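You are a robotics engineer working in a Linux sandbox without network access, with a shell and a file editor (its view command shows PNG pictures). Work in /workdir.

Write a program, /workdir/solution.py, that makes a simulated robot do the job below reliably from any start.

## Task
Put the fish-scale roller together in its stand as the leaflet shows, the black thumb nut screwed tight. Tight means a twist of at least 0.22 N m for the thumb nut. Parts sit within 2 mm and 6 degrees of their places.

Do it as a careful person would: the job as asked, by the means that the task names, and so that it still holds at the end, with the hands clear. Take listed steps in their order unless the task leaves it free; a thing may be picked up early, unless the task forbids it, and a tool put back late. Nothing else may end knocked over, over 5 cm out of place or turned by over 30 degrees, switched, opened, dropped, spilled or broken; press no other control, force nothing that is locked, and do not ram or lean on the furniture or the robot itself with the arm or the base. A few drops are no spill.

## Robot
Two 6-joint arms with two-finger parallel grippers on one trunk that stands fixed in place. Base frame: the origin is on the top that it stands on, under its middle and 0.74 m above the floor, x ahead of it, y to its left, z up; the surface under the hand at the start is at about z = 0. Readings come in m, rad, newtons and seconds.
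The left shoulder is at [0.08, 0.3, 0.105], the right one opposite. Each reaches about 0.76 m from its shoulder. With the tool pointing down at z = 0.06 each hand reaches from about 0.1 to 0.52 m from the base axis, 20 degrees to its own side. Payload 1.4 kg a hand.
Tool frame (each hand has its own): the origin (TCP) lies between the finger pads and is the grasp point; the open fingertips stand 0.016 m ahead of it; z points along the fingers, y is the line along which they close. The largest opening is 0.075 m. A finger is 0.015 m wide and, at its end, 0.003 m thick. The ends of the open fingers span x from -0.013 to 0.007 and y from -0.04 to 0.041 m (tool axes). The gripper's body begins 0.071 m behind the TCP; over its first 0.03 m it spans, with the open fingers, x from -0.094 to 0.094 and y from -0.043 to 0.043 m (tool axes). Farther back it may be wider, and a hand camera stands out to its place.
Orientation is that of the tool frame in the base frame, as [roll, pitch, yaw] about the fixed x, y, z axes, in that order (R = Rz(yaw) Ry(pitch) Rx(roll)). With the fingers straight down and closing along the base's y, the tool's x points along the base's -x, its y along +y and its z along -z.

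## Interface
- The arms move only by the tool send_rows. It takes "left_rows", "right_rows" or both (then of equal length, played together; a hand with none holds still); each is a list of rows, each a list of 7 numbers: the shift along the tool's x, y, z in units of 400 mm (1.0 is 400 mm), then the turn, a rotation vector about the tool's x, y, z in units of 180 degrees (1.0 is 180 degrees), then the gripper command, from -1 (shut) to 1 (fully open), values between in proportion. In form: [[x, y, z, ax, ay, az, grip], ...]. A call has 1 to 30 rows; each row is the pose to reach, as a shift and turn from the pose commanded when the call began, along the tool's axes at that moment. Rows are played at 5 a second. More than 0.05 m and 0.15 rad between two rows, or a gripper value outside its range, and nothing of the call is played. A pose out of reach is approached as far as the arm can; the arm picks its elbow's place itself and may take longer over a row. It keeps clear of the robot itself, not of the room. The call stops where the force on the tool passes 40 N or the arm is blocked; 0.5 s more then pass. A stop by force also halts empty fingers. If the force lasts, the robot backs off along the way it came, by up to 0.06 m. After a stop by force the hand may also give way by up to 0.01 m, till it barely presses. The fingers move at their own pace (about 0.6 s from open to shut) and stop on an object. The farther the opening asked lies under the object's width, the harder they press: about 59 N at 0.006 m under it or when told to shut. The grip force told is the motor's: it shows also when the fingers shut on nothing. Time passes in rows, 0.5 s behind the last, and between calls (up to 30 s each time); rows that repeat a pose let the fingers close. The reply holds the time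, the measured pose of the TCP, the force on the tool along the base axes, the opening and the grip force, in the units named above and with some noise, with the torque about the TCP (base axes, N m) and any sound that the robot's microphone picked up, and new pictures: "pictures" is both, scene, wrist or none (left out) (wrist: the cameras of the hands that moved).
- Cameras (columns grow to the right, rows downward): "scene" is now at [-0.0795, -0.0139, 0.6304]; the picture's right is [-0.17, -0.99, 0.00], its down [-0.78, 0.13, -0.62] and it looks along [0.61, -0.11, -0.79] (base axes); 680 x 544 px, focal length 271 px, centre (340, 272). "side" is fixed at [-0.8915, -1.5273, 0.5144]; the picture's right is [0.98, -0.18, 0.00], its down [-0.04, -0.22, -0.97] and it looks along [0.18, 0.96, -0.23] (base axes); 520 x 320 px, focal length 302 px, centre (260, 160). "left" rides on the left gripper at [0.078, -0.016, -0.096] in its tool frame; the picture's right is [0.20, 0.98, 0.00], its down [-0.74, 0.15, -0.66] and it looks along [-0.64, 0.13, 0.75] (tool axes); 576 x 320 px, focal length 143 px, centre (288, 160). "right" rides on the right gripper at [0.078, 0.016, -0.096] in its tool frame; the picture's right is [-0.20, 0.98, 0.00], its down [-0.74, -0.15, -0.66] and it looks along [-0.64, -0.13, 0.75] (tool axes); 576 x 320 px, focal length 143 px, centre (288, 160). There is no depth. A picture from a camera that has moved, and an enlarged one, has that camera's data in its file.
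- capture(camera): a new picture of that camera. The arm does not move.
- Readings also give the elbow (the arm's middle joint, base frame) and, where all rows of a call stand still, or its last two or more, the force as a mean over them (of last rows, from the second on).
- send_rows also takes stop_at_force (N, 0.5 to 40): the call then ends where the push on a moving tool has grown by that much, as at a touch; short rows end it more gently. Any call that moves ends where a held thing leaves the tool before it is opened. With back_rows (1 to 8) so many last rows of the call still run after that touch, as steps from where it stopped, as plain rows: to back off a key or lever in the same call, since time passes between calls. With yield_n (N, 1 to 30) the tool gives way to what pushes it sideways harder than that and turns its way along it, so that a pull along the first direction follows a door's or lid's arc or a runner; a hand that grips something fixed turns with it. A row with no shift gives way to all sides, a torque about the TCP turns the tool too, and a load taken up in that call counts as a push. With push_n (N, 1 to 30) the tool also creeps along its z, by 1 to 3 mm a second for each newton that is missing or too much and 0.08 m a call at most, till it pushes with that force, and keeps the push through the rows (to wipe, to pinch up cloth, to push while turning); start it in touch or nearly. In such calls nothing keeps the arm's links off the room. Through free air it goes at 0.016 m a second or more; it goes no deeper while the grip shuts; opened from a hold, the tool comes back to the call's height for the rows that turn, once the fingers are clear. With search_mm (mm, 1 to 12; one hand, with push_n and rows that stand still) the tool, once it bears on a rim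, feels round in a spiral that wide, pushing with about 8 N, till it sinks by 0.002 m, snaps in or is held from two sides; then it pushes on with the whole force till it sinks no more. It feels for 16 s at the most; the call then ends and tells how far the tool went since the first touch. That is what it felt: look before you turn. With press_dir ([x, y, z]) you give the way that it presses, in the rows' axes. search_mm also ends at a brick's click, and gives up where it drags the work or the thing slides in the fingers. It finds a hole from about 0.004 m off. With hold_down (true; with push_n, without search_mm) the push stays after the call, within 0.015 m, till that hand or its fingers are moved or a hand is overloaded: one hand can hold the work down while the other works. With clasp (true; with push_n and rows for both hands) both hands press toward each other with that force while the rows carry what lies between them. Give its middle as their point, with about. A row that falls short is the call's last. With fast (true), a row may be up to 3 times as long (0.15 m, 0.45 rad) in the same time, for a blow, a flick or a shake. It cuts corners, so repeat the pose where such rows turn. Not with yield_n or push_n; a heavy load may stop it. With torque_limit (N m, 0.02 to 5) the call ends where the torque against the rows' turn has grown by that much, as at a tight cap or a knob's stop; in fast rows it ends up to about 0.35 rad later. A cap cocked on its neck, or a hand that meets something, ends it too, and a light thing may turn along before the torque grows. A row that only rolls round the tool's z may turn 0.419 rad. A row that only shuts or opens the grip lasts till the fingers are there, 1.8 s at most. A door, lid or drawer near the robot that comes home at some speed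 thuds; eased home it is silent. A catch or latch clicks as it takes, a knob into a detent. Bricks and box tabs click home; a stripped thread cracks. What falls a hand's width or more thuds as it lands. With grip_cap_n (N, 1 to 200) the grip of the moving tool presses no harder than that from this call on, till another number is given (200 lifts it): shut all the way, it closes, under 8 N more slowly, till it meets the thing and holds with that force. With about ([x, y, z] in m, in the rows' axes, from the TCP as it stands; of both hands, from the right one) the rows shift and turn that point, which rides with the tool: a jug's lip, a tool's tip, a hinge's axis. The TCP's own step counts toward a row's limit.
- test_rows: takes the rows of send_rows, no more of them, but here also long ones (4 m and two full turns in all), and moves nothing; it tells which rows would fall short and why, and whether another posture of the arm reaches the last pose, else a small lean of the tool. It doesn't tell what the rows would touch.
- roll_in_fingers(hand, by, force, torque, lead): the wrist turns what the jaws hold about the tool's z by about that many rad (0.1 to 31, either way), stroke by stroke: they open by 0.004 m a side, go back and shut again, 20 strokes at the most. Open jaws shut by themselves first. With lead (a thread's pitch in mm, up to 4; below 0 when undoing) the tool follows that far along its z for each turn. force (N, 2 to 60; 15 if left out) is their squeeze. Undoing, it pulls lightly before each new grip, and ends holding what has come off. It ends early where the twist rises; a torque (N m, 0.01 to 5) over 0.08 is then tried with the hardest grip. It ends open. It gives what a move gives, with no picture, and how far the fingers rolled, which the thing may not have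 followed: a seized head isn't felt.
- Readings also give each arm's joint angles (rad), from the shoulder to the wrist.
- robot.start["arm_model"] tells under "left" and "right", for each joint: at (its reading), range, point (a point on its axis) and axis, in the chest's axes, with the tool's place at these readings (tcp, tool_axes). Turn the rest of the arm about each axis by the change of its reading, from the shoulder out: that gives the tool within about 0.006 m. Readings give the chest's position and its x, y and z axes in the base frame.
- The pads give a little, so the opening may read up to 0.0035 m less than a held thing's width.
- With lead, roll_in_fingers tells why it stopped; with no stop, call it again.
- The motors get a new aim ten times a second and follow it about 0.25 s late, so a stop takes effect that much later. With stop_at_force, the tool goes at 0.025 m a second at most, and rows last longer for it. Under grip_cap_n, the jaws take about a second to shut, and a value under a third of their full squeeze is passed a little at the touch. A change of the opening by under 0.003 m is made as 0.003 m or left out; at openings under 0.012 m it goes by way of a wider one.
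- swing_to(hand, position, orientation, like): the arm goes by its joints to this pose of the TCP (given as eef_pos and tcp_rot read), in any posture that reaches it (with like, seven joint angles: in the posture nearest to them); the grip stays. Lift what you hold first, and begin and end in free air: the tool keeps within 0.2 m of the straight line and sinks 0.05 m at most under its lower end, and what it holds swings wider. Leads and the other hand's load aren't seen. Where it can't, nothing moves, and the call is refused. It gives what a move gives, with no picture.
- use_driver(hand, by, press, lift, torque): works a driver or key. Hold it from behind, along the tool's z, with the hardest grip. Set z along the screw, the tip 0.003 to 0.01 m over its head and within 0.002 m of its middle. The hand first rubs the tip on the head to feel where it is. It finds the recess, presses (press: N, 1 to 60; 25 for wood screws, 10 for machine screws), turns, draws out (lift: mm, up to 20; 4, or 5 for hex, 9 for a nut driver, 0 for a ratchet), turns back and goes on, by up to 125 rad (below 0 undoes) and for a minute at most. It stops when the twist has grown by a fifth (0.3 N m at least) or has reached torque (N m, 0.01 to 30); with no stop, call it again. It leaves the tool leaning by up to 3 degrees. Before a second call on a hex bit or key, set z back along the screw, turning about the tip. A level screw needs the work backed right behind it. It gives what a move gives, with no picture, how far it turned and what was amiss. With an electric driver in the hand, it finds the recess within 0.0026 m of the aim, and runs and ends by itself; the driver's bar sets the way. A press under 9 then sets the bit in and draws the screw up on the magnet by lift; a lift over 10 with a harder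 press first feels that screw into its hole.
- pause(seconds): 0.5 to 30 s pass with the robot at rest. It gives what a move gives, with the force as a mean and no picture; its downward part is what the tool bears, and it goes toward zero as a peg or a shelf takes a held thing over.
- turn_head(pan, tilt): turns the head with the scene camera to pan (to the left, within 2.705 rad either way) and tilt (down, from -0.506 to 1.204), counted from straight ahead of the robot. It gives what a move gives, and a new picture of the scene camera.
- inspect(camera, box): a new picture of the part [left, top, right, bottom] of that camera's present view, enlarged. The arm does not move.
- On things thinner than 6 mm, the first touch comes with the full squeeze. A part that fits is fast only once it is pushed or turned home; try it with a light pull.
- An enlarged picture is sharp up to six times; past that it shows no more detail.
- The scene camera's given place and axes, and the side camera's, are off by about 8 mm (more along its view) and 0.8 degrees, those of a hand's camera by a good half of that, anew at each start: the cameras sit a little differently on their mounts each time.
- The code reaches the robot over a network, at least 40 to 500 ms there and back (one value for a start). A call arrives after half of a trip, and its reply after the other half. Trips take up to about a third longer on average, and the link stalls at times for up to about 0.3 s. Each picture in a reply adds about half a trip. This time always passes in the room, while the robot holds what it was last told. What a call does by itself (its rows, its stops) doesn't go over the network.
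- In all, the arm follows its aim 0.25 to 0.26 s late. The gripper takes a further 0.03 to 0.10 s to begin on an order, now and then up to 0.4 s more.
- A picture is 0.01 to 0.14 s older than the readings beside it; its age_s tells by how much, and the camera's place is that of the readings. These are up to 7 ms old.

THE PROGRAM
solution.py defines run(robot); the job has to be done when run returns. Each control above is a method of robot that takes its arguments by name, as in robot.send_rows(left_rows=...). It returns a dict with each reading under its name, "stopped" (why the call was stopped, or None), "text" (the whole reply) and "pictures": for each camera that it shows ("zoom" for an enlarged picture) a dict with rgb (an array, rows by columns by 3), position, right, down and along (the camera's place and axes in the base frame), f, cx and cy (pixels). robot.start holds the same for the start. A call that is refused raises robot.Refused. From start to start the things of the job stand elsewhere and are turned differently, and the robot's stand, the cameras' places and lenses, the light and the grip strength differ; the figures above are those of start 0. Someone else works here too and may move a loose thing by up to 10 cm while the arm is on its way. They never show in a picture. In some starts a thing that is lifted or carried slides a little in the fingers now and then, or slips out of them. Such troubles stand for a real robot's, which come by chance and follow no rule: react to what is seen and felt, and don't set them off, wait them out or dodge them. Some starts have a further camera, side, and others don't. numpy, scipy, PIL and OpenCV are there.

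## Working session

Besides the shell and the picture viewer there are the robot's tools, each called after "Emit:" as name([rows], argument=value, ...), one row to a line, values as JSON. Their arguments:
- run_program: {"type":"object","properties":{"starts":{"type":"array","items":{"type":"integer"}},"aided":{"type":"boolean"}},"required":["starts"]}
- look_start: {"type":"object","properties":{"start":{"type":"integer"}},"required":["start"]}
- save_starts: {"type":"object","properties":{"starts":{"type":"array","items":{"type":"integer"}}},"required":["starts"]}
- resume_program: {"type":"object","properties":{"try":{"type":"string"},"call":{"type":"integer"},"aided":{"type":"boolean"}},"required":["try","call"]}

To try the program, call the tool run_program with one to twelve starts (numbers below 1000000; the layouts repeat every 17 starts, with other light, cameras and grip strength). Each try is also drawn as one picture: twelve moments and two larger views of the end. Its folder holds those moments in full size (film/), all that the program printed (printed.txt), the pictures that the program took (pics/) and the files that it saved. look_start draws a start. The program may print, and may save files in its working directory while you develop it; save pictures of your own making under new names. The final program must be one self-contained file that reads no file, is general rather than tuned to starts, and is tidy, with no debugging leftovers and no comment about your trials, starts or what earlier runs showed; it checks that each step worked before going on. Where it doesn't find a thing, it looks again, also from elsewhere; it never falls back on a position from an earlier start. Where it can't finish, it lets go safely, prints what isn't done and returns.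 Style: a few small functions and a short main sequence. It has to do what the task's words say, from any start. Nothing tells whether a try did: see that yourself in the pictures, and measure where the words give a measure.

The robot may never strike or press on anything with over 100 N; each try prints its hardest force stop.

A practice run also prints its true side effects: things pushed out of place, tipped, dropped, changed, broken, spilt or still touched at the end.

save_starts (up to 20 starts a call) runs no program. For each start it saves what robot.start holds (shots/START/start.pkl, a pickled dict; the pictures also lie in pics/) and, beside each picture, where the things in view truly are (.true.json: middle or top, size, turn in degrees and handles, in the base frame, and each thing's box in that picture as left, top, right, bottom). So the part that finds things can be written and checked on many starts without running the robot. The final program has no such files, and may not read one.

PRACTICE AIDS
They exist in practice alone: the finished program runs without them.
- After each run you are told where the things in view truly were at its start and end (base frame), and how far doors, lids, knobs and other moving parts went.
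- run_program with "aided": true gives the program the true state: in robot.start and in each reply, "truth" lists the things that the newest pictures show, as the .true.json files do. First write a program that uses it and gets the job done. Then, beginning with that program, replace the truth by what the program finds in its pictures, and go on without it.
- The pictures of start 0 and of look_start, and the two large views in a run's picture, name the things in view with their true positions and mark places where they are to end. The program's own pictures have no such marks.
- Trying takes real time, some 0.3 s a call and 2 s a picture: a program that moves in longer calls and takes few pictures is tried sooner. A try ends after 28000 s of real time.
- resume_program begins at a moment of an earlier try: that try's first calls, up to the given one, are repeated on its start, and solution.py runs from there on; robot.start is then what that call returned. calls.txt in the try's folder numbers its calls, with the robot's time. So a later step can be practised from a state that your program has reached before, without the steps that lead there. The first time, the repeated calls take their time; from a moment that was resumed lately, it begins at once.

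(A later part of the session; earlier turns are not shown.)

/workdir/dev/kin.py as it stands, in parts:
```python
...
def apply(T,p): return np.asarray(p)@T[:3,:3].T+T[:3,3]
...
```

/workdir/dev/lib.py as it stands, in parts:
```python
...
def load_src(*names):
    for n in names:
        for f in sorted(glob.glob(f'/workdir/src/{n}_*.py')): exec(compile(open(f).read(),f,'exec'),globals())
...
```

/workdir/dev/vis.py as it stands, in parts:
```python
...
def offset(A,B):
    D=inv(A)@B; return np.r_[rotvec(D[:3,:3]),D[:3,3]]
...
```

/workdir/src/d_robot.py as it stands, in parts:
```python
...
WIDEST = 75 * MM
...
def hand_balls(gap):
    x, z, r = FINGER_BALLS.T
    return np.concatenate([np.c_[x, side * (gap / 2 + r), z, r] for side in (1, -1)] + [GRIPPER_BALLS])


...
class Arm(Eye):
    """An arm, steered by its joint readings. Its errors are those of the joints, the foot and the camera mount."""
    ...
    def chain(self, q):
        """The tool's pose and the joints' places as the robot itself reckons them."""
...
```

View /workdir/pics/a.png

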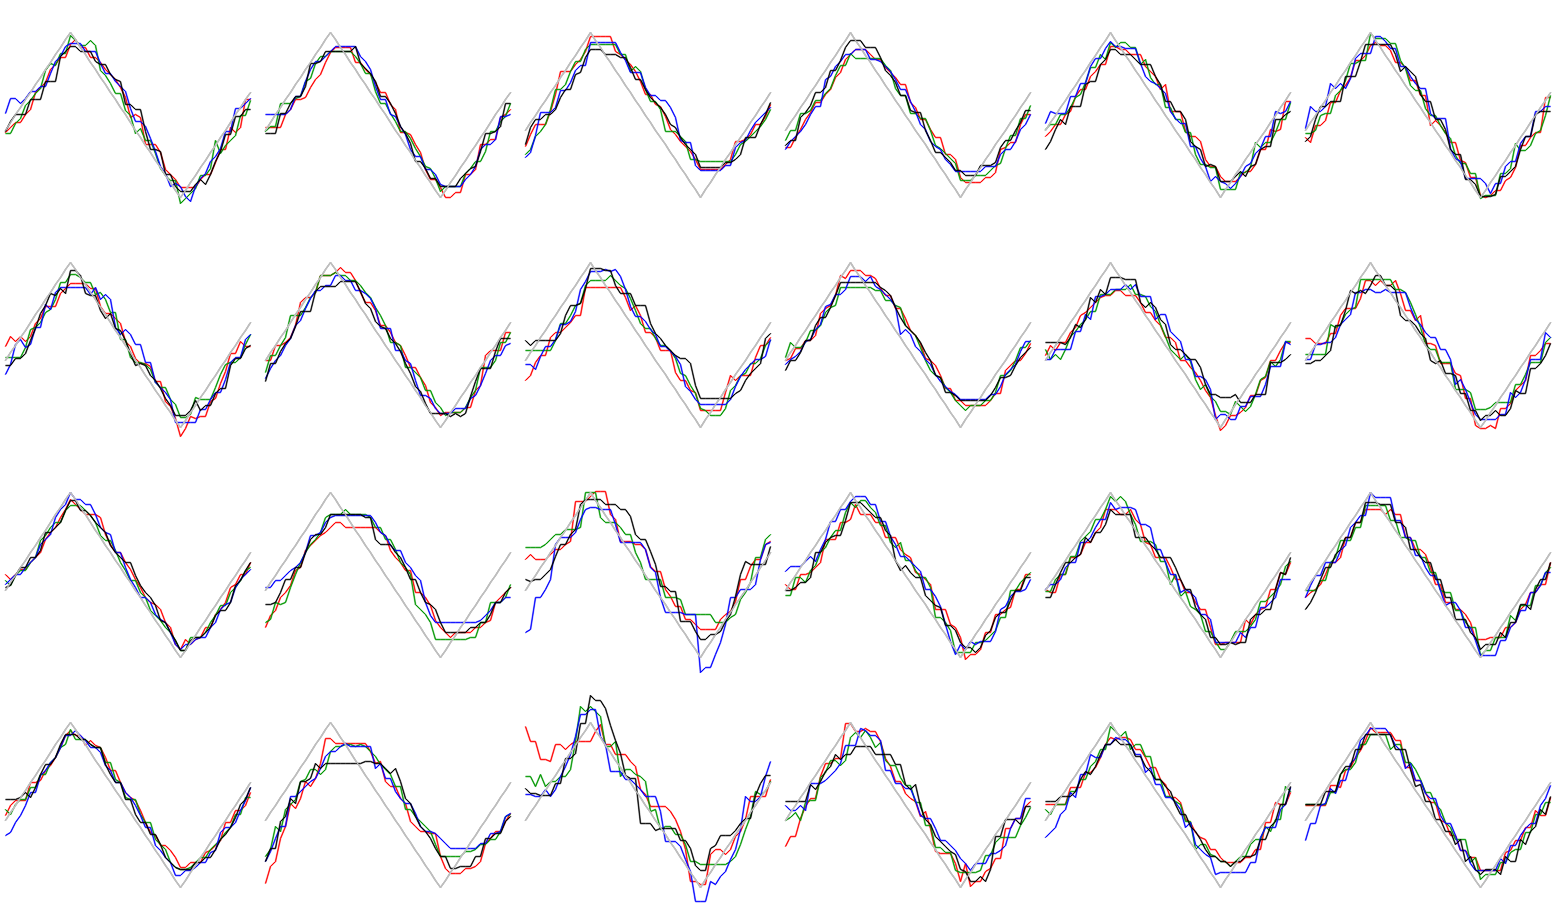

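```bash
cd /workdir/dev; cat > h2.py <<'E'
from lib import *
import lib,re
lib.dbg=print; load_src('d'); from lib import *
D=pickle.load(open(f'../runs/009_start14/exp.pkl','rb')); st=pickle.load(open(f'../runs/009_start14/log.pkl','rb'))['start']
for side in('right',):
    A=np.array([h[1] for h in D['H'] if h[0]==side]); Q=np.array([h[2] for h in D['H'] if h[0]==side]); F=np.array([h[3] for h in D['H'] if h[0]==side])
    print(((A-A[0])*1000).round().astype(int)[:36,0])
    print(((Q-A[0])*1000).round().astype(int)[:36].T); print(F[:36].T.round().astype(int))
class R: start=st
a=Arm(R,'left'); good=[];bad=[]
for s in range(9,17):
    for path,ok,said in pickle.load(open(f'../runs/009_start{s}/exp.pkl','rb'))['S']:
        if ok: good+=list(path)
        else:
            n=int(re.search(r'row (\d+)',said).group(1)); good+=list(path[:n-1])
            if 'body' in said: bad.append(path[n-1])
            else: print(said[:200],path[n-1])
good=np.array(good);bad=np.array(bad)
def feats(q):
    T,Jn=a.chain(q); B=hand_balls(WIDEST); P=apply(T,B[:,:3])
    def seg(A,Bq):
        d=Bq-A; t=(((P-A[:,None])*d[:,None]).sum(2)/(d*d).sum(1)[:,None]).clip(0,1); return np.linalg.norm(P-A[:,None]-t[...,None]*d[:,None],axis=2)-B[:,3]
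    o=np.zeros((len(q),3))
    ds=[seg(Jn[:,0]*(1,1,0),Jn[:,1]),seg(Jn[:,1],Jn[:,2]),seg(o,o+[-.03,0,.3])]
    grp=[slice(0,44),slice(44,67),slice(67,71)]
    return np.array([d[:,g].min(1) for d in ds for g in grp]).T*1000
g=feats(good); b=feats(bad); print(len(g),len(b)); print('good min',np.sort(g,0)[[0,3,10]].round())
o=np.argsort(-b.min(1))
for i in o[:25]: print(b[i].round().astype(int),bad[i])
print(np.percentile(b.min(1),[10,25,50,75,90]))
E
python3 h2.py
```

```text
[  0   3   6   9  12  15  18  21  24  27  30  33  36  39  36  33  30  27  24  21  18  15  12   9   6   3   0  -3  -6  -9 -12 -15 -18 -21 -24 -27]
[[  4   2   6   8   8  13  13  18  18  23  25  29  30  36  32  32  32  30  29  29  23  23  16  15   9   8   8   2  -1  -1  -8 -10 -12 -17 -19 -20]
 [-15 -12  -3  -5   4   6   8  15  16  20  20  18  20  27  29  29  30  30  29  30  29  27  25  22  20  18  13  13   4   4   1  -1  -3  -5 -10 -15]
 [ 17  17  13  18  13  15  15  17  17  20  31  45  43  45  43  41  29  29  31  17  20  20  18  17  15   3   4  -4  -3  -3  -6  -6 -10 -17 -17 -18]
 [  0   1   3   0   7   8   8  17  19  24  24  22  24  33  35  33  36  33  29  31  24  22  22  17  14  14   7   7  -2  -2 -11 -11 -13 -13 -20 -21]
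 [  4   2   6   6   6  11  11  16  16  21  23  28  28  37  35  33  35  28  30  30  25  25  16  16   9   9   7   6  -1  -1 -12 -10 -10 -14 -15 -17]
 [  6   6   6   6   6  11  11  18  20  20  23  30  30  34  34  34  34  28  30  30  23  23  20  16  11  11   6   4  -1  -3  -8  -8  -8 -17 -15 -24]]
[[-5 -7 -7  4 -3 -2  1 -6  1 -1 -4 -1  2  2  0  4 -5 -2  0 -3  5  2  4  0  0 -1  3 -2  6 -2  2  0 -2 -3  0 -4]
 [-2 -2 -2  0 -2 -1 -1 -2  0 -2 -3 -1  0 -1  0  1 -2  0  1 -1  2  2  2  1  0  0  2  0  2  1  1  2  1  0  0 -1]
 [-3 -6 -6  3 -1  0  1 -5  1  0 -3 -1  2  2  0  3 -4 -2  0 -4  2  1  2 -1 -2 -3  1 -3  4 -1  0 -2 -2 -4 -2 -6]]
left hand would fall short: row 25 (row 25: joint 6 at its end (1 is at the shoulder); short by 0.007 m and 2.321 rad; another posture of the arm reaches the last pose) [ 0.8  -0.52  2.38  0.91  1.67 -1.63]
left hand would fall short: row 25, 26, 27, 28, 29, 30 (row 25: joint 4 at its end (1 is at the shoulder); short by 0.012 m and 4.259 rad; another posture of the arm reaches the last pose) [ 1.62 -0.71  2.23  1.1   1.94 -1.02]
left hand would fall short: row 25, 26, 27, 28, 29, 30 (row 25: joint 6 at its end (1 is at the shoulder); short by 0.011 m and 2.967 rad; no clear posture reaches the last pose from here; it does wit [ 1.01  0.07  2.07  1.17  1.19 -1.4 ]
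left hand would fall short: row 23, 24, 25, 26, 27, 28, 29, 30 (row 23: joint 4, 6 at its end (1 is at the shoulder); short by 0.011 m and 3.037 rad; another posture of the arm reaches the last pose) [ 1.39 -0.64  2.33  0.92  1.58 -1.09]
left hand would fall short: row 26 (row 26: joint 6 at its end (1 is at the shoulder); short by 0.009 m and 2.88 rad; another posture of the arm reaches the last pose) [ 1.26 -0.17  2.07  1.26  1.59 -1.19]
left hand would fall short: row 24, 25, 26, 27, 28, 29, 30 (row 24: joint 4 at its end (1 is at the shoulder); short by 0.014 m and 3.822 rad; another posture of the arm reaches the last pose) [ 1.27 -0.6   2.22  0.8   1.7  -1.35]
left hand would fall short: row 26, 27, 28, 29, 30 (row 26: joint 6 at its end (1 is at the shoulder); short by 0.013 m and 3.124 rad; no clear posture reaches the last pose from here; it does with th [ 1.18 -0.16  2.27  0.97  1.17 -1.22]
left hand would fall short: row 25, 26 (row 25: joint 4 at its end (1 is at the shoulder); short by 0.012 m and 3.159 rad; another posture of the arm reaches the last pose) [ 1.09 -0.36  2.1   0.88  1.42 -1.35]
left hand would fall short: row 23, 24, 25, 26, 27, 28, 29, 30 (row 23: joint 4 at its end (1 is at the shoulder); short by 0.026 m and 3.264 rad; another posture of the arm reaches the last pose) [ 0.93  0.11  1.55  1.44  1.18 -1.42]
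left hand would fall short: row 25, 26, 27, 28, 29, 30 (row 25: joint 4 at its end (1 is at the shoulder); short by 0.016 m and 3.386 rad; another posture of the arm reaches the last pose) [ 1.08 -0.45  2.44  0.16  1.06 -1.24]
left hand would fall short: row 26 (row 26: joint 6 at its end (1 is at the shoulder); short by 0.012 m and 2.793 rad; another posture of the arm reaches the last pose) [ 0.77 -0.12  2.39  0.27  0.7  -1.46]
left hand would fall short: row 26 (row 26: joint 4 at its end (1 is at the shoulder); short by 0.016 m and 4.067 rad; another posture of the arm reaches the last pose) [ 1.41 -0.82  2.39  0.59  1.63 -1.17]
left hand would fall short: row 23, 24, 25, 26, 27, 28, 29, 30 (row 23: joint 6 at its end (1 is at the shoulder); short by 0.023 m and 3.037 rad; no clear posture reaches the last pose from here) [ 1.36  0.05  2.01  1.14  1.54 -1.03]
left hand would fall short: row 26 (row 26: joint 6 at its end (1 is at the shoulder); short by 0.013 m and 2.897 rad; another posture of the arm reaches the last pose) [ 1.16  0.23  1.72  1.23  1.44 -1.29]
left hand would fall short: row 23, 24, 25, 26, 27, 28, 29, 30 (row 23: joint 6 at its end (1 is at the shoulder); short by 0.007 m and 2.775 rad; another posture of the arm reaches the last pose) [ 1.33 -0.05  2.2   1.28  1.82 -1.04]
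left hand would fall short: row 26, 27, 28 (row 26: joint 6 at its end (1 is at the shoulder); short by 0.01 m and 2.723 rad; another posture of the arm reaches the last pose) [ 1.55 -0.39  2.32  0.87  2.22 -1.11]
left hand would fall short: row 26 (row 26: joint 4 at its end (1 is at the shoulder); short by 0.012 m and 3.089 rad; another posture of the arm reaches the last pose) [ 0.68  0.04  1.73  1.31  0.89 -1.7 ]
left hand would fall short: row 27, 28 (row 27: joint 6 at its end (1 is at the shoulder); short by 0.012 m and 3.089 rad; another posture of the arm reaches the last pose) [ 0.94  0.48  1.66  1.46  0.92 -1.48]
left hand would fall short: row 27, 28 (row 27: joint 6 at its end (1 is at the shoulder); short by 0.01 m and 2.548 rad; another posture of the arm reaches the last pose) [ 1.07 -0.58  2.64  0.18  1.55 -1.54]
left hand would fall short: row 25, 26, 27, 28, 29, 30 (row 25: joint 4 at its end (1 is at the shoulder); short by 0.016 m and 4.102 rad; no clear posture reaches the last pose from here) [ 1.53  0.04  1.95  1.2   2.17 -0.98]
left hand would fall short: row 25, 26, 27, 28 (row 25: joint 4, 6 at its end (1 is at the shoulder); short by 0.014 m and 3.159 rad; another posture of the arm reaches the last pose) [ 1.18 -0.24  2.14  0.7   1.1  -1.14]
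left hand would fall short: row 24, 25, 26, 27, 28, 29, 30 (row 24: joint 6 at its end (1 is at the shoulder); short by 0.009 m and 2.723 rad; another posture of the arm reaches the last pose) [ 1.17  0.17  1.75  1.44  1.87 -1.17]
left hand would fall short: row 22, 23, 24, 25, 26, 27, 28, 29, 30 (row 22: joint 4, 6 at its end (1 is at the shoulder); short by 0.006 m and 2.88 rad; another posture of the arm reaches the last pos [ 1.26 -0.42  2.18  1.37  1.6  -1.15]
left hand would fall short: row 24, 25, 26, 27, 28, 29, 30 (row 24: joint 4 at its end (1 is at the shoulder); short by 0.012 m and 3.019 rad; another posture of the arm reaches the last pose) [ 0.94  0.21  1.58  1.45  1.02 -1.49]
left hand would fall short: row 25, 26, 27, 28, 29 (row 25: joint 4 at its end (1 is at the shoulder); short by 0.024 m and 5.044 rad; no clear posture reaches the last pose from here; it does with th [ 1.43  0.19  1.84  1.03  2.36 -1.06]
left hand would fall short: row 25, 26, 27, 28, 29, 30 (row 25: joint 6 at its end (1 is at the shoulder); short by 0.015 m and 3.124 rad; no clear posture reaches the last pose from here) [ 1.6   0.46  1.57  1.42  1.89 -0.79]
left hand would fall short: row 26 (row 26: joint 6 at its end (1 is at the shoulder); short by 0.009 m and 2.409 rad; another posture of the arm reaches the last pose) [ 0.96 -0.1   2.21  0.81  1.84 -1.57]
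left hand would fall short: row 26, 27 (row 26: joint 6 at its end (1 is at the shoulder); short by 0.011 m and 2.705 rad; another posture of the arm reaches the last pose) [ 1.3  -0.06  2.07  0.89  2.   -1.26]
left hand would fall short: row 23, 24, 25, 26, 27, 28, 29, 30 (row 23: joint 4 at its end (1 is at the shoulder); short by 0.012 m and 3.665 rad; another posture of the arm reaches the last pose) [ 1.04 -0.94  2.48  0.62  1.4  -1.47]
left hand would fall short: row 25, 26, 27, 28 (row 25: joint 6 at its end (1 is at the shoulder); short by 0.013 m and 2.827 rad; another posture of the arm reaches the last pose) [ 1.32  0.17  2.01  0.92  1.95 -1.12]
left hand would fall short: row 24, 25, 26, 27, 28, 29, 30 (row 24: joint 6 at its end (1 is at the shoulder); short by 0.005 m and 2.862 rad; no clear posture reaches the last pose from here; it does [ 1.37 -0.1   2.25  1.42  1.76 -0.91]
left hand would fall short: row 26, 27 (row 26: joint 6 at its end (1 is at the shoulder); short by 0.013 m and 2.95 rad; another posture of the arm reaches the last pose) [ 1.48  0.38  1.68  1.39  1.91 -0.93]
left hand would fall short: row 27, 28 (row 27: joint 4 at its end (1 is at the shoulder); short by 0.01 m and 3.665 rad; another posture of the arm reaches the last pose) [ 1.66 -0.93  2.6   0.71  2.18 -1.12]
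left hand would fall short: row 26, 27, 28, 29 (row 26: joint 6 at its end (1 is at the shoulder); short by 0.01 m and 2.496 rad; another posture of the arm reaches the last pose) [ 1.01 -0.3   2.58  0.21  1.76 -1.54]
left hand would fall short: row 26, 27, 28, 29 (row 26: joint 4 at its end (1 is at the shoulder); short by 0.022 m and 4.835 rad; another posture of the arm reaches the last pose) [ 1.37  0.28  1.74  1.19  2.22 -1.1 ]
left hand would fall short: row 25 (row 25: joint 4 at its end (1 is at the shoulder); short by 0.015 m and 5.376 rad; another posture of the arm reaches the last pose) [ 2.04 -0.46  1.99  1.41  2.05 -0.45]
left hand would fall short: row 26 (row 26: joint 4 at its end (1 is at the shoulder); short by 0.015 m and 4.328 rad; another posture of the arm reaches the last pose) [ 1.74 -0.47  2.06  1.13  1.83 -0.83]
left hand would fall short: row 26, 27 (row 26: joint 6 at its end (1 is at the shoulder); short by 0.015 m and 2.967 rad; another posture of the arm reaches the last pose) [ 1.15  0.23  1.66  1.18  1.27 -1.29]
left hand would fall short: row 26 (row 26: joint 4 at its end (1 is at the shoulder); short by 0.011 m and 4.835 rad; another posture of the arm reaches the last pose) [ 1.99 -0.44  2.14  1.43  1.97 -0.48]
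left hand would fall short: row 24, 25, 26, 27, 28, 29, 30 (row 24: joint 4 at its end (1 is at the shoulder); short by 0.014 m and 4.852 rad; another posture of the arm reaches the last pose) [ 1.87 -0.39  2.16  1.29  2.21 -0.71]
left hand would fall short: row 26, 27, 28, 29, 30 (row 26: joint 6 at its end (1 is at the shoulder); short by 0.009 m and 2.74 rad; another posture of the arm reaches the last pose) [ 1.46 -0.26  2.33  1.01  2.   -1.05]
left hand would fall short: row 22, 23, 24, 25, 26, 27, 28, 29, 30 (row 22: joint 4 at its end (1 is at the shoulder); short by 0.009 m and 3.508 rad; another posture of the arm reaches the last pose) [ 1.27 -0.76  2.26  1.16  1.6  -1.18]
left hand would fall short: row 26, 27, 28, 29 (row 26: joint 6 at its end (1 is at the shoulder); short by 0.009 m and 2.601 rad; another posture of the arm reaches the last pose) [ 1.26 -0.    2.15  1.06  2.08 -1.16]
left hand would fall short: row 24, 25, 26, 27, 28, 29, 30 (row 24: joint 4 at its end (1 is at the shoulder); short by 0.016 m and 3.683 rad; another posture of the arm reaches the last pose) [ 1.06 -0.58  2.32  0.45  1.29 -1.35]
8835 124
good min [[48. 52. 12. 48. 52.  5.  3.  3. 11.]
 [49. 54. 23. 51. 54. 12. 18. 10. 30.]
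 [54. 60. 31. 54. 60. 19. 27. 21. 39.]]
[106  93 126 106  93 126 136 146 247] [ 0.99 -0.74  2.52  0.89  1.07 -1.37]
[ 88 104 106  88 101  91 127 126 236] [ 1.1  -0.08  2.24  1.28  1.43 -0.82]
[ 86  99 140  86  97 131 143 143  98] [ 1.08 -0.08  2.25  1.28  1.63  1.11]
[ 99  71  90 100  71  90 132 142 248] [ 1.32 -1.13  2.8   0.69  1.54 -1.14]
[130 118 109 130 118 109  66  71 176] [ 1.46 -0.42  2.48  0.77  1.37 -0.94]
[103 113 100 103 112  59  89  65 153] [ 1.82 -0.13  2.24  1.25  1.99 -0.28]
[ 59  69 118  59  69 118 162 153 112] [ 1.24 -0.21  2.38  1.28  1.89  1.39]
[ 58  55 111  58  55 111 170 181 287] [ 0.79 -0.88  2.5   1.17  1.12 -1.54]
[ 94 104  94  94 104  54  90  73 159] [ 1.84 -0.15  2.27  1.25  1.98 -0.28]
[ 53  69  70  53  66  56 218 219 321] [ 0.44 -0.14  2.39  1.33  1.29 -0.81]
[155  99  53 155  99  63 169 172 193] [ 0.85 -0.86  2.83  0.33  1.48  0.29]
[134 149 131 133 142  68  60  52 138] [ 1.86 -0.13  2.04  1.39  2.07 -0.13]
[ 51  69  93  51  65  90 123 129 235] [ 1.17 -0.27  2.35  1.37  1.21 -1.18]
[ 73  64  50  73  64  51 156 168 277] [ 0.68 -0.41  2.55  1.09  0.93 -1.1 ]
[184 177 170 184 177 170  50  65 168] [ 1.22  0.02  2.21  0.86  0.88 -1.17]
[138  90  50 138  90  57 195 184 200] [ 1.22 -1.12  2.85  0.42  2.23  0.35]
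[123 127  73 123 127  48  73  49 142] [ 1.78  0.02  2.27  1.15  2.09 -0.07]
[ 53  48 102  53  48  48 140 134 235] [ 1.97 -0.62  2.5   1.31  2.25 -0.34]
[156 168 144 152 155 131  46  47 153] [ 1.4   0.01  2.    1.29  1.17 -0.95]
[193 178 117 204 177 116  81  46 135] [ 1.71  0.13  2.56  0.23  2.47 -0.72]
[120 116  60 121 116  46 290 230 286] [ 0.82 -0.1   2.4   1.01  2.28 -0.14]
[ 45  52 110  45  51  67 259 239 314] [ 0.77 -0.5   2.44  1.31  2.02 -0.55]
[ 51  44 104  56  44 104 287 234 169] [ 0.79 -0.37  2.57  1.23  2.18  1.94]
[164  99 108 166  99 115  43  71 141] [ 1.61 -0.76  2.89  0.13  1.82  0.72]
[ 43  72 117  44  66  99 136 134 226] [ 1.32 -0.22  2.32  1.4   1.49 -0.99]
[-0.41 10.23 25.91 40.99 50.83]
```

```bash
cd /workdir/dev; cat > h2.py <<'E'
from lib import *
import lib,re
lib.dbg=print; load_src('d'); from lib import *
st=pickle.load(open(f'../runs/009_start14/log.pkl','rb'))['start']
class R: start=st
a=Arm(R,'left'); good=[];bad=[]
for s in range(9,17):
    for path,ok,said in pickle.load(open(f'../runs/009_start{s}/exp.pkl','rb'))['S']:
        if ok: good+=list(path)
        else:
            n=int(re.search(r'row (\d+)',said).group(1)); good+=list(path[:max(0,n-2)])
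            if 'body' in said: bad.append(path[n-1])
good=np.array(good);bad=np.array(bad)
def feats(q):
    T,Jn=a.chain(q); B=hand_balls(WIDEST); P=apply(T,B[:,:3])
    def seg(A,Bq):
        d=Bq-A; t=(((P-A[:,None])*d[:,None]).sum(2)/(d*d).sum(1)[:,None]).clip(0,1); return np.linalg.norm(P-A[:,None]-t[...,None]*d[:,None],axis=2)-B[:,3]
    def bx(c,h): return np.linalg.norm((abs(P-c)-h).clip(0),axis=2)-B[:,3]
    o=np.zeros((len(q),3))
    ds=[seg(Jn[:,0]*(1,1,0),Jn[:,1]),seg(Jn[:,1],Jn[:,2]),seg(o,o+[-.03,0,.3]),bx([.06,.3,0],[.036,.1,.0]),bx([0,0,0],[.05,.05,.04])]
    grp=[slice(0,67),slice(67,71)]
    return np.c_[np.array([d[:,g].min(1) for d in ds for g in grp]).T,(P[...,2]-B[:,3]).min(1),T[:,:3,3]]*1000
g=feats(good); b=feats(bad); bad=bad[b[:,10]>0]; g=g[g[:,10]>0]; b=b[b[:,10]>0]; print(len(g),len(b)); print('good min\n',np.sort(g,0)[[0,3,10],:10].round())
lim=np.array([60,45,60,45,45,40,25,10,15,10])
o=np.argsort(-(b[:,:10]-lim).min(1))
for i in o[:16]: print(b[i].round().astype(int),bad[i])
print('good rejected',np.mean((g[:,:10]-lim).min(1)<0))
E
python3 h2.py
```

```text
8554 118
good min
 [[48. 18. 48.  8.  3. 11. 27. 15. 15. 18.]
 [54. 25. 55. 18. 21. 33. 44. 53. 24. 39.]
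 [60. 36. 60. 24. 33. 44. 51. 65. 37. 55.]]
[ 93 126  93 126 136 247  89 143  97 210  60 131 114  90] [ 0.99 -0.74  2.52  0.89  1.07 -1.37]
[ 88 106  88  91 126 236  55 165  83 198  30 129 182  58] [ 1.1  -0.08  2.24  1.28  1.43 -0.82]
[ 86 140  86 131 143  98  50 155  77 111  26 101 160  54] [ 1.08 -0.08  2.25  1.28  1.63  1.11]
[118 109 118 109  66 176  81 106  51 141  22  85  93  45] [ 1.46 -0.42  2.48  0.77  1.37 -0.94]
[103 100 103  59  65 153  66 181  58 169  58 102 147  86] [ 1.82 -0.13  2.24  1.25  1.99 -0.28]
[ 71  90  71  90 132 248  59 118 102 199  28 140 128  67] [ 1.32 -1.13  2.8   0.69  1.54 -1.14]
[ 94  94  94  54  73 159  60 179  63 171  55  99 155  82] [ 1.84 -0.15  2.27  1.25  1.98 -0.28]
[ 99  53  99  63 169 193 107  31 104 131  19 182 118  45] [ 0.85 -0.86  2.83  0.33  1.48  0.29]
[134 131 133  68  52 138 116 216  92 201 101  97 123 133] [ 1.86 -0.13  2.04  1.39  2.07 -0.13]
[ 90  50  90  57 184 200 128  35 135 135  35 211 151  90] [ 1.22 -1.12  2.85  0.42  2.23  0.35]
[ 64  50  64  51 156 277  38  77 122 218   9 107 176  38] [ 0.68 -0.41  2.55  1.09  0.93 -1.1 ]
[123  73 123  48  49 142  46 146  17 135  26 114 141  59] [ 1.78  0.02  2.27  1.15  2.09 -0.07]
[156 144 152 131  46 153 113 161  38 155  56  64  91  85] [ 1.4   0.01  2.    1.29  1.17 -0.95]
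[116  60 116  46 230 286 103 139 189 233  26 239 275  63] [ 0.82 -0.1   2.4   1.01  2.28 -0.14]
[ 59 118  59 118 153 112  41 110  92  89  13 110 190  43] [ 1.24 -0.21  2.38  1.28  1.89  1.39]
[144 116 144 116  42 149 159 126  76 135 116  36  38 156] [ 2.05 -0.9   2.69  0.21  2.02 -0.79]
good rejected 0.015080664016834229
```

```bash
cd /workdir/dev; cat >> h2.py <<'E'
print('---')
def pts(q):
    T,Jn=a.chain(q); B=hand_balls(WIDEST)[:67]; return apply(T,B[:,:3]),B[:,3]
gq=good[feats(good)[:,10]>0]; Pg,r=pts(gq); keep=Pg[...,0].min(1)<0.14; Pg=Pg[keep]; Pb,_=pts(bad[o[:16]])
rng=np.random.default_rng(0); res=[]
for i in range(4000):
    c=rng.uniform([-.05,0,0],[.12,.3,.25]); dg=(np.linalg.norm(Pg-c,axis=2)-r).min(); db=(np.linalg.norm(Pb-c,axis=2)-r).min(1)
    res.append(((db<dg).sum(),c*1000,dg*1000,np.nonzero(db<dg)[0]))
for x in sorted(res,key=lambda x:-x[0])[:6]: print(x)
for s in range(9,17):
    for path,ok,said in pickle.load(open(f'../runs/009_start{s}/exp.pkl','rb'))['S']:
        for i in o[:5]:
            if (abs(path-bad[i]).max(1)<1e-6).any(): print(len(path),path[-1],np.linalg.norm(offset(a.chain(path[0])[0],a.chain(bad[i])[0])[:3]).round(2),said[28:170])
E
python3 h2.py | sed -n '/---/,$p'
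```

```text
---
(np.int64(5), array([ 17.96, 106.34, 159.39]), np.float64(-1.5660120425725412), array([ 4,  6,  8, 11, 15]))
(np.int64(5), array([  3.35, 103.66, 159.24]), np.float64(3.098430243114642), array([ 4,  6,  8, 11, 15]))
(np.int64(4), array([-9.28, 81.19, 93.91]), np.float64(20.030632792195437), array([ 3,  4,  6, 11]))
(np.int64(4), array([  2.28, 112.24, 173.82]), np.float64(-2.7947640980342614), array([ 4,  6,  8, 15]))
(np.int64(4), array([ 15.68, 122.4 , 106.55]), np.float64(6.143270516394835), array([ 3,  4,  6, 11]))
(np.int64(4), array([ 17.2 , 117.32,  90.9 ]), np.float64(9.597054840002285), array([ 3,  4,  6, 11]))
13 [ 1.23 -0.05  2.29  1.27  1.63  1.2 ] 0.83 row 12, 13 (row 12: the arm would meet the robot's body; short by 0.005 m and 0.017 rad; no clear posture reaches the last pose from here)
28 [ 1.13 -0.77  2.58  0.86  1.03 -1.48] 3.1 row 26 (row 26: the arm would meet the robot's body; short by 0.015 m and 5.515 rad; another posture of the arm reaches the last pose)
30 [ 2.58 -0.07  2.38  1.21  2.1  -0.37] 2.79 row 23, 24, 25, 26, 27, 28, 29, 30 (row 23: the arm would meet the robot's body; short by 0.01 m and 0.087 rad; no clear posture reaches the l
29 [ 1.82 -0.43  2.59  0.67  1.34 -1.1 ] 3.09 row 25 (row 25: the arm would meet the robot's body; short by 0.012 m and 3.526 rad; another posture of the arm reaches the last pose)
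23 [ 1.19 -0.07  2.26  1.27  1.42 -0.86] 2.65 row 22, 23 (row 22: the arm would meet the robot's body; short by 0.005 m and 0.035 rad; no clear posture reaches the last pose from here; it 
```

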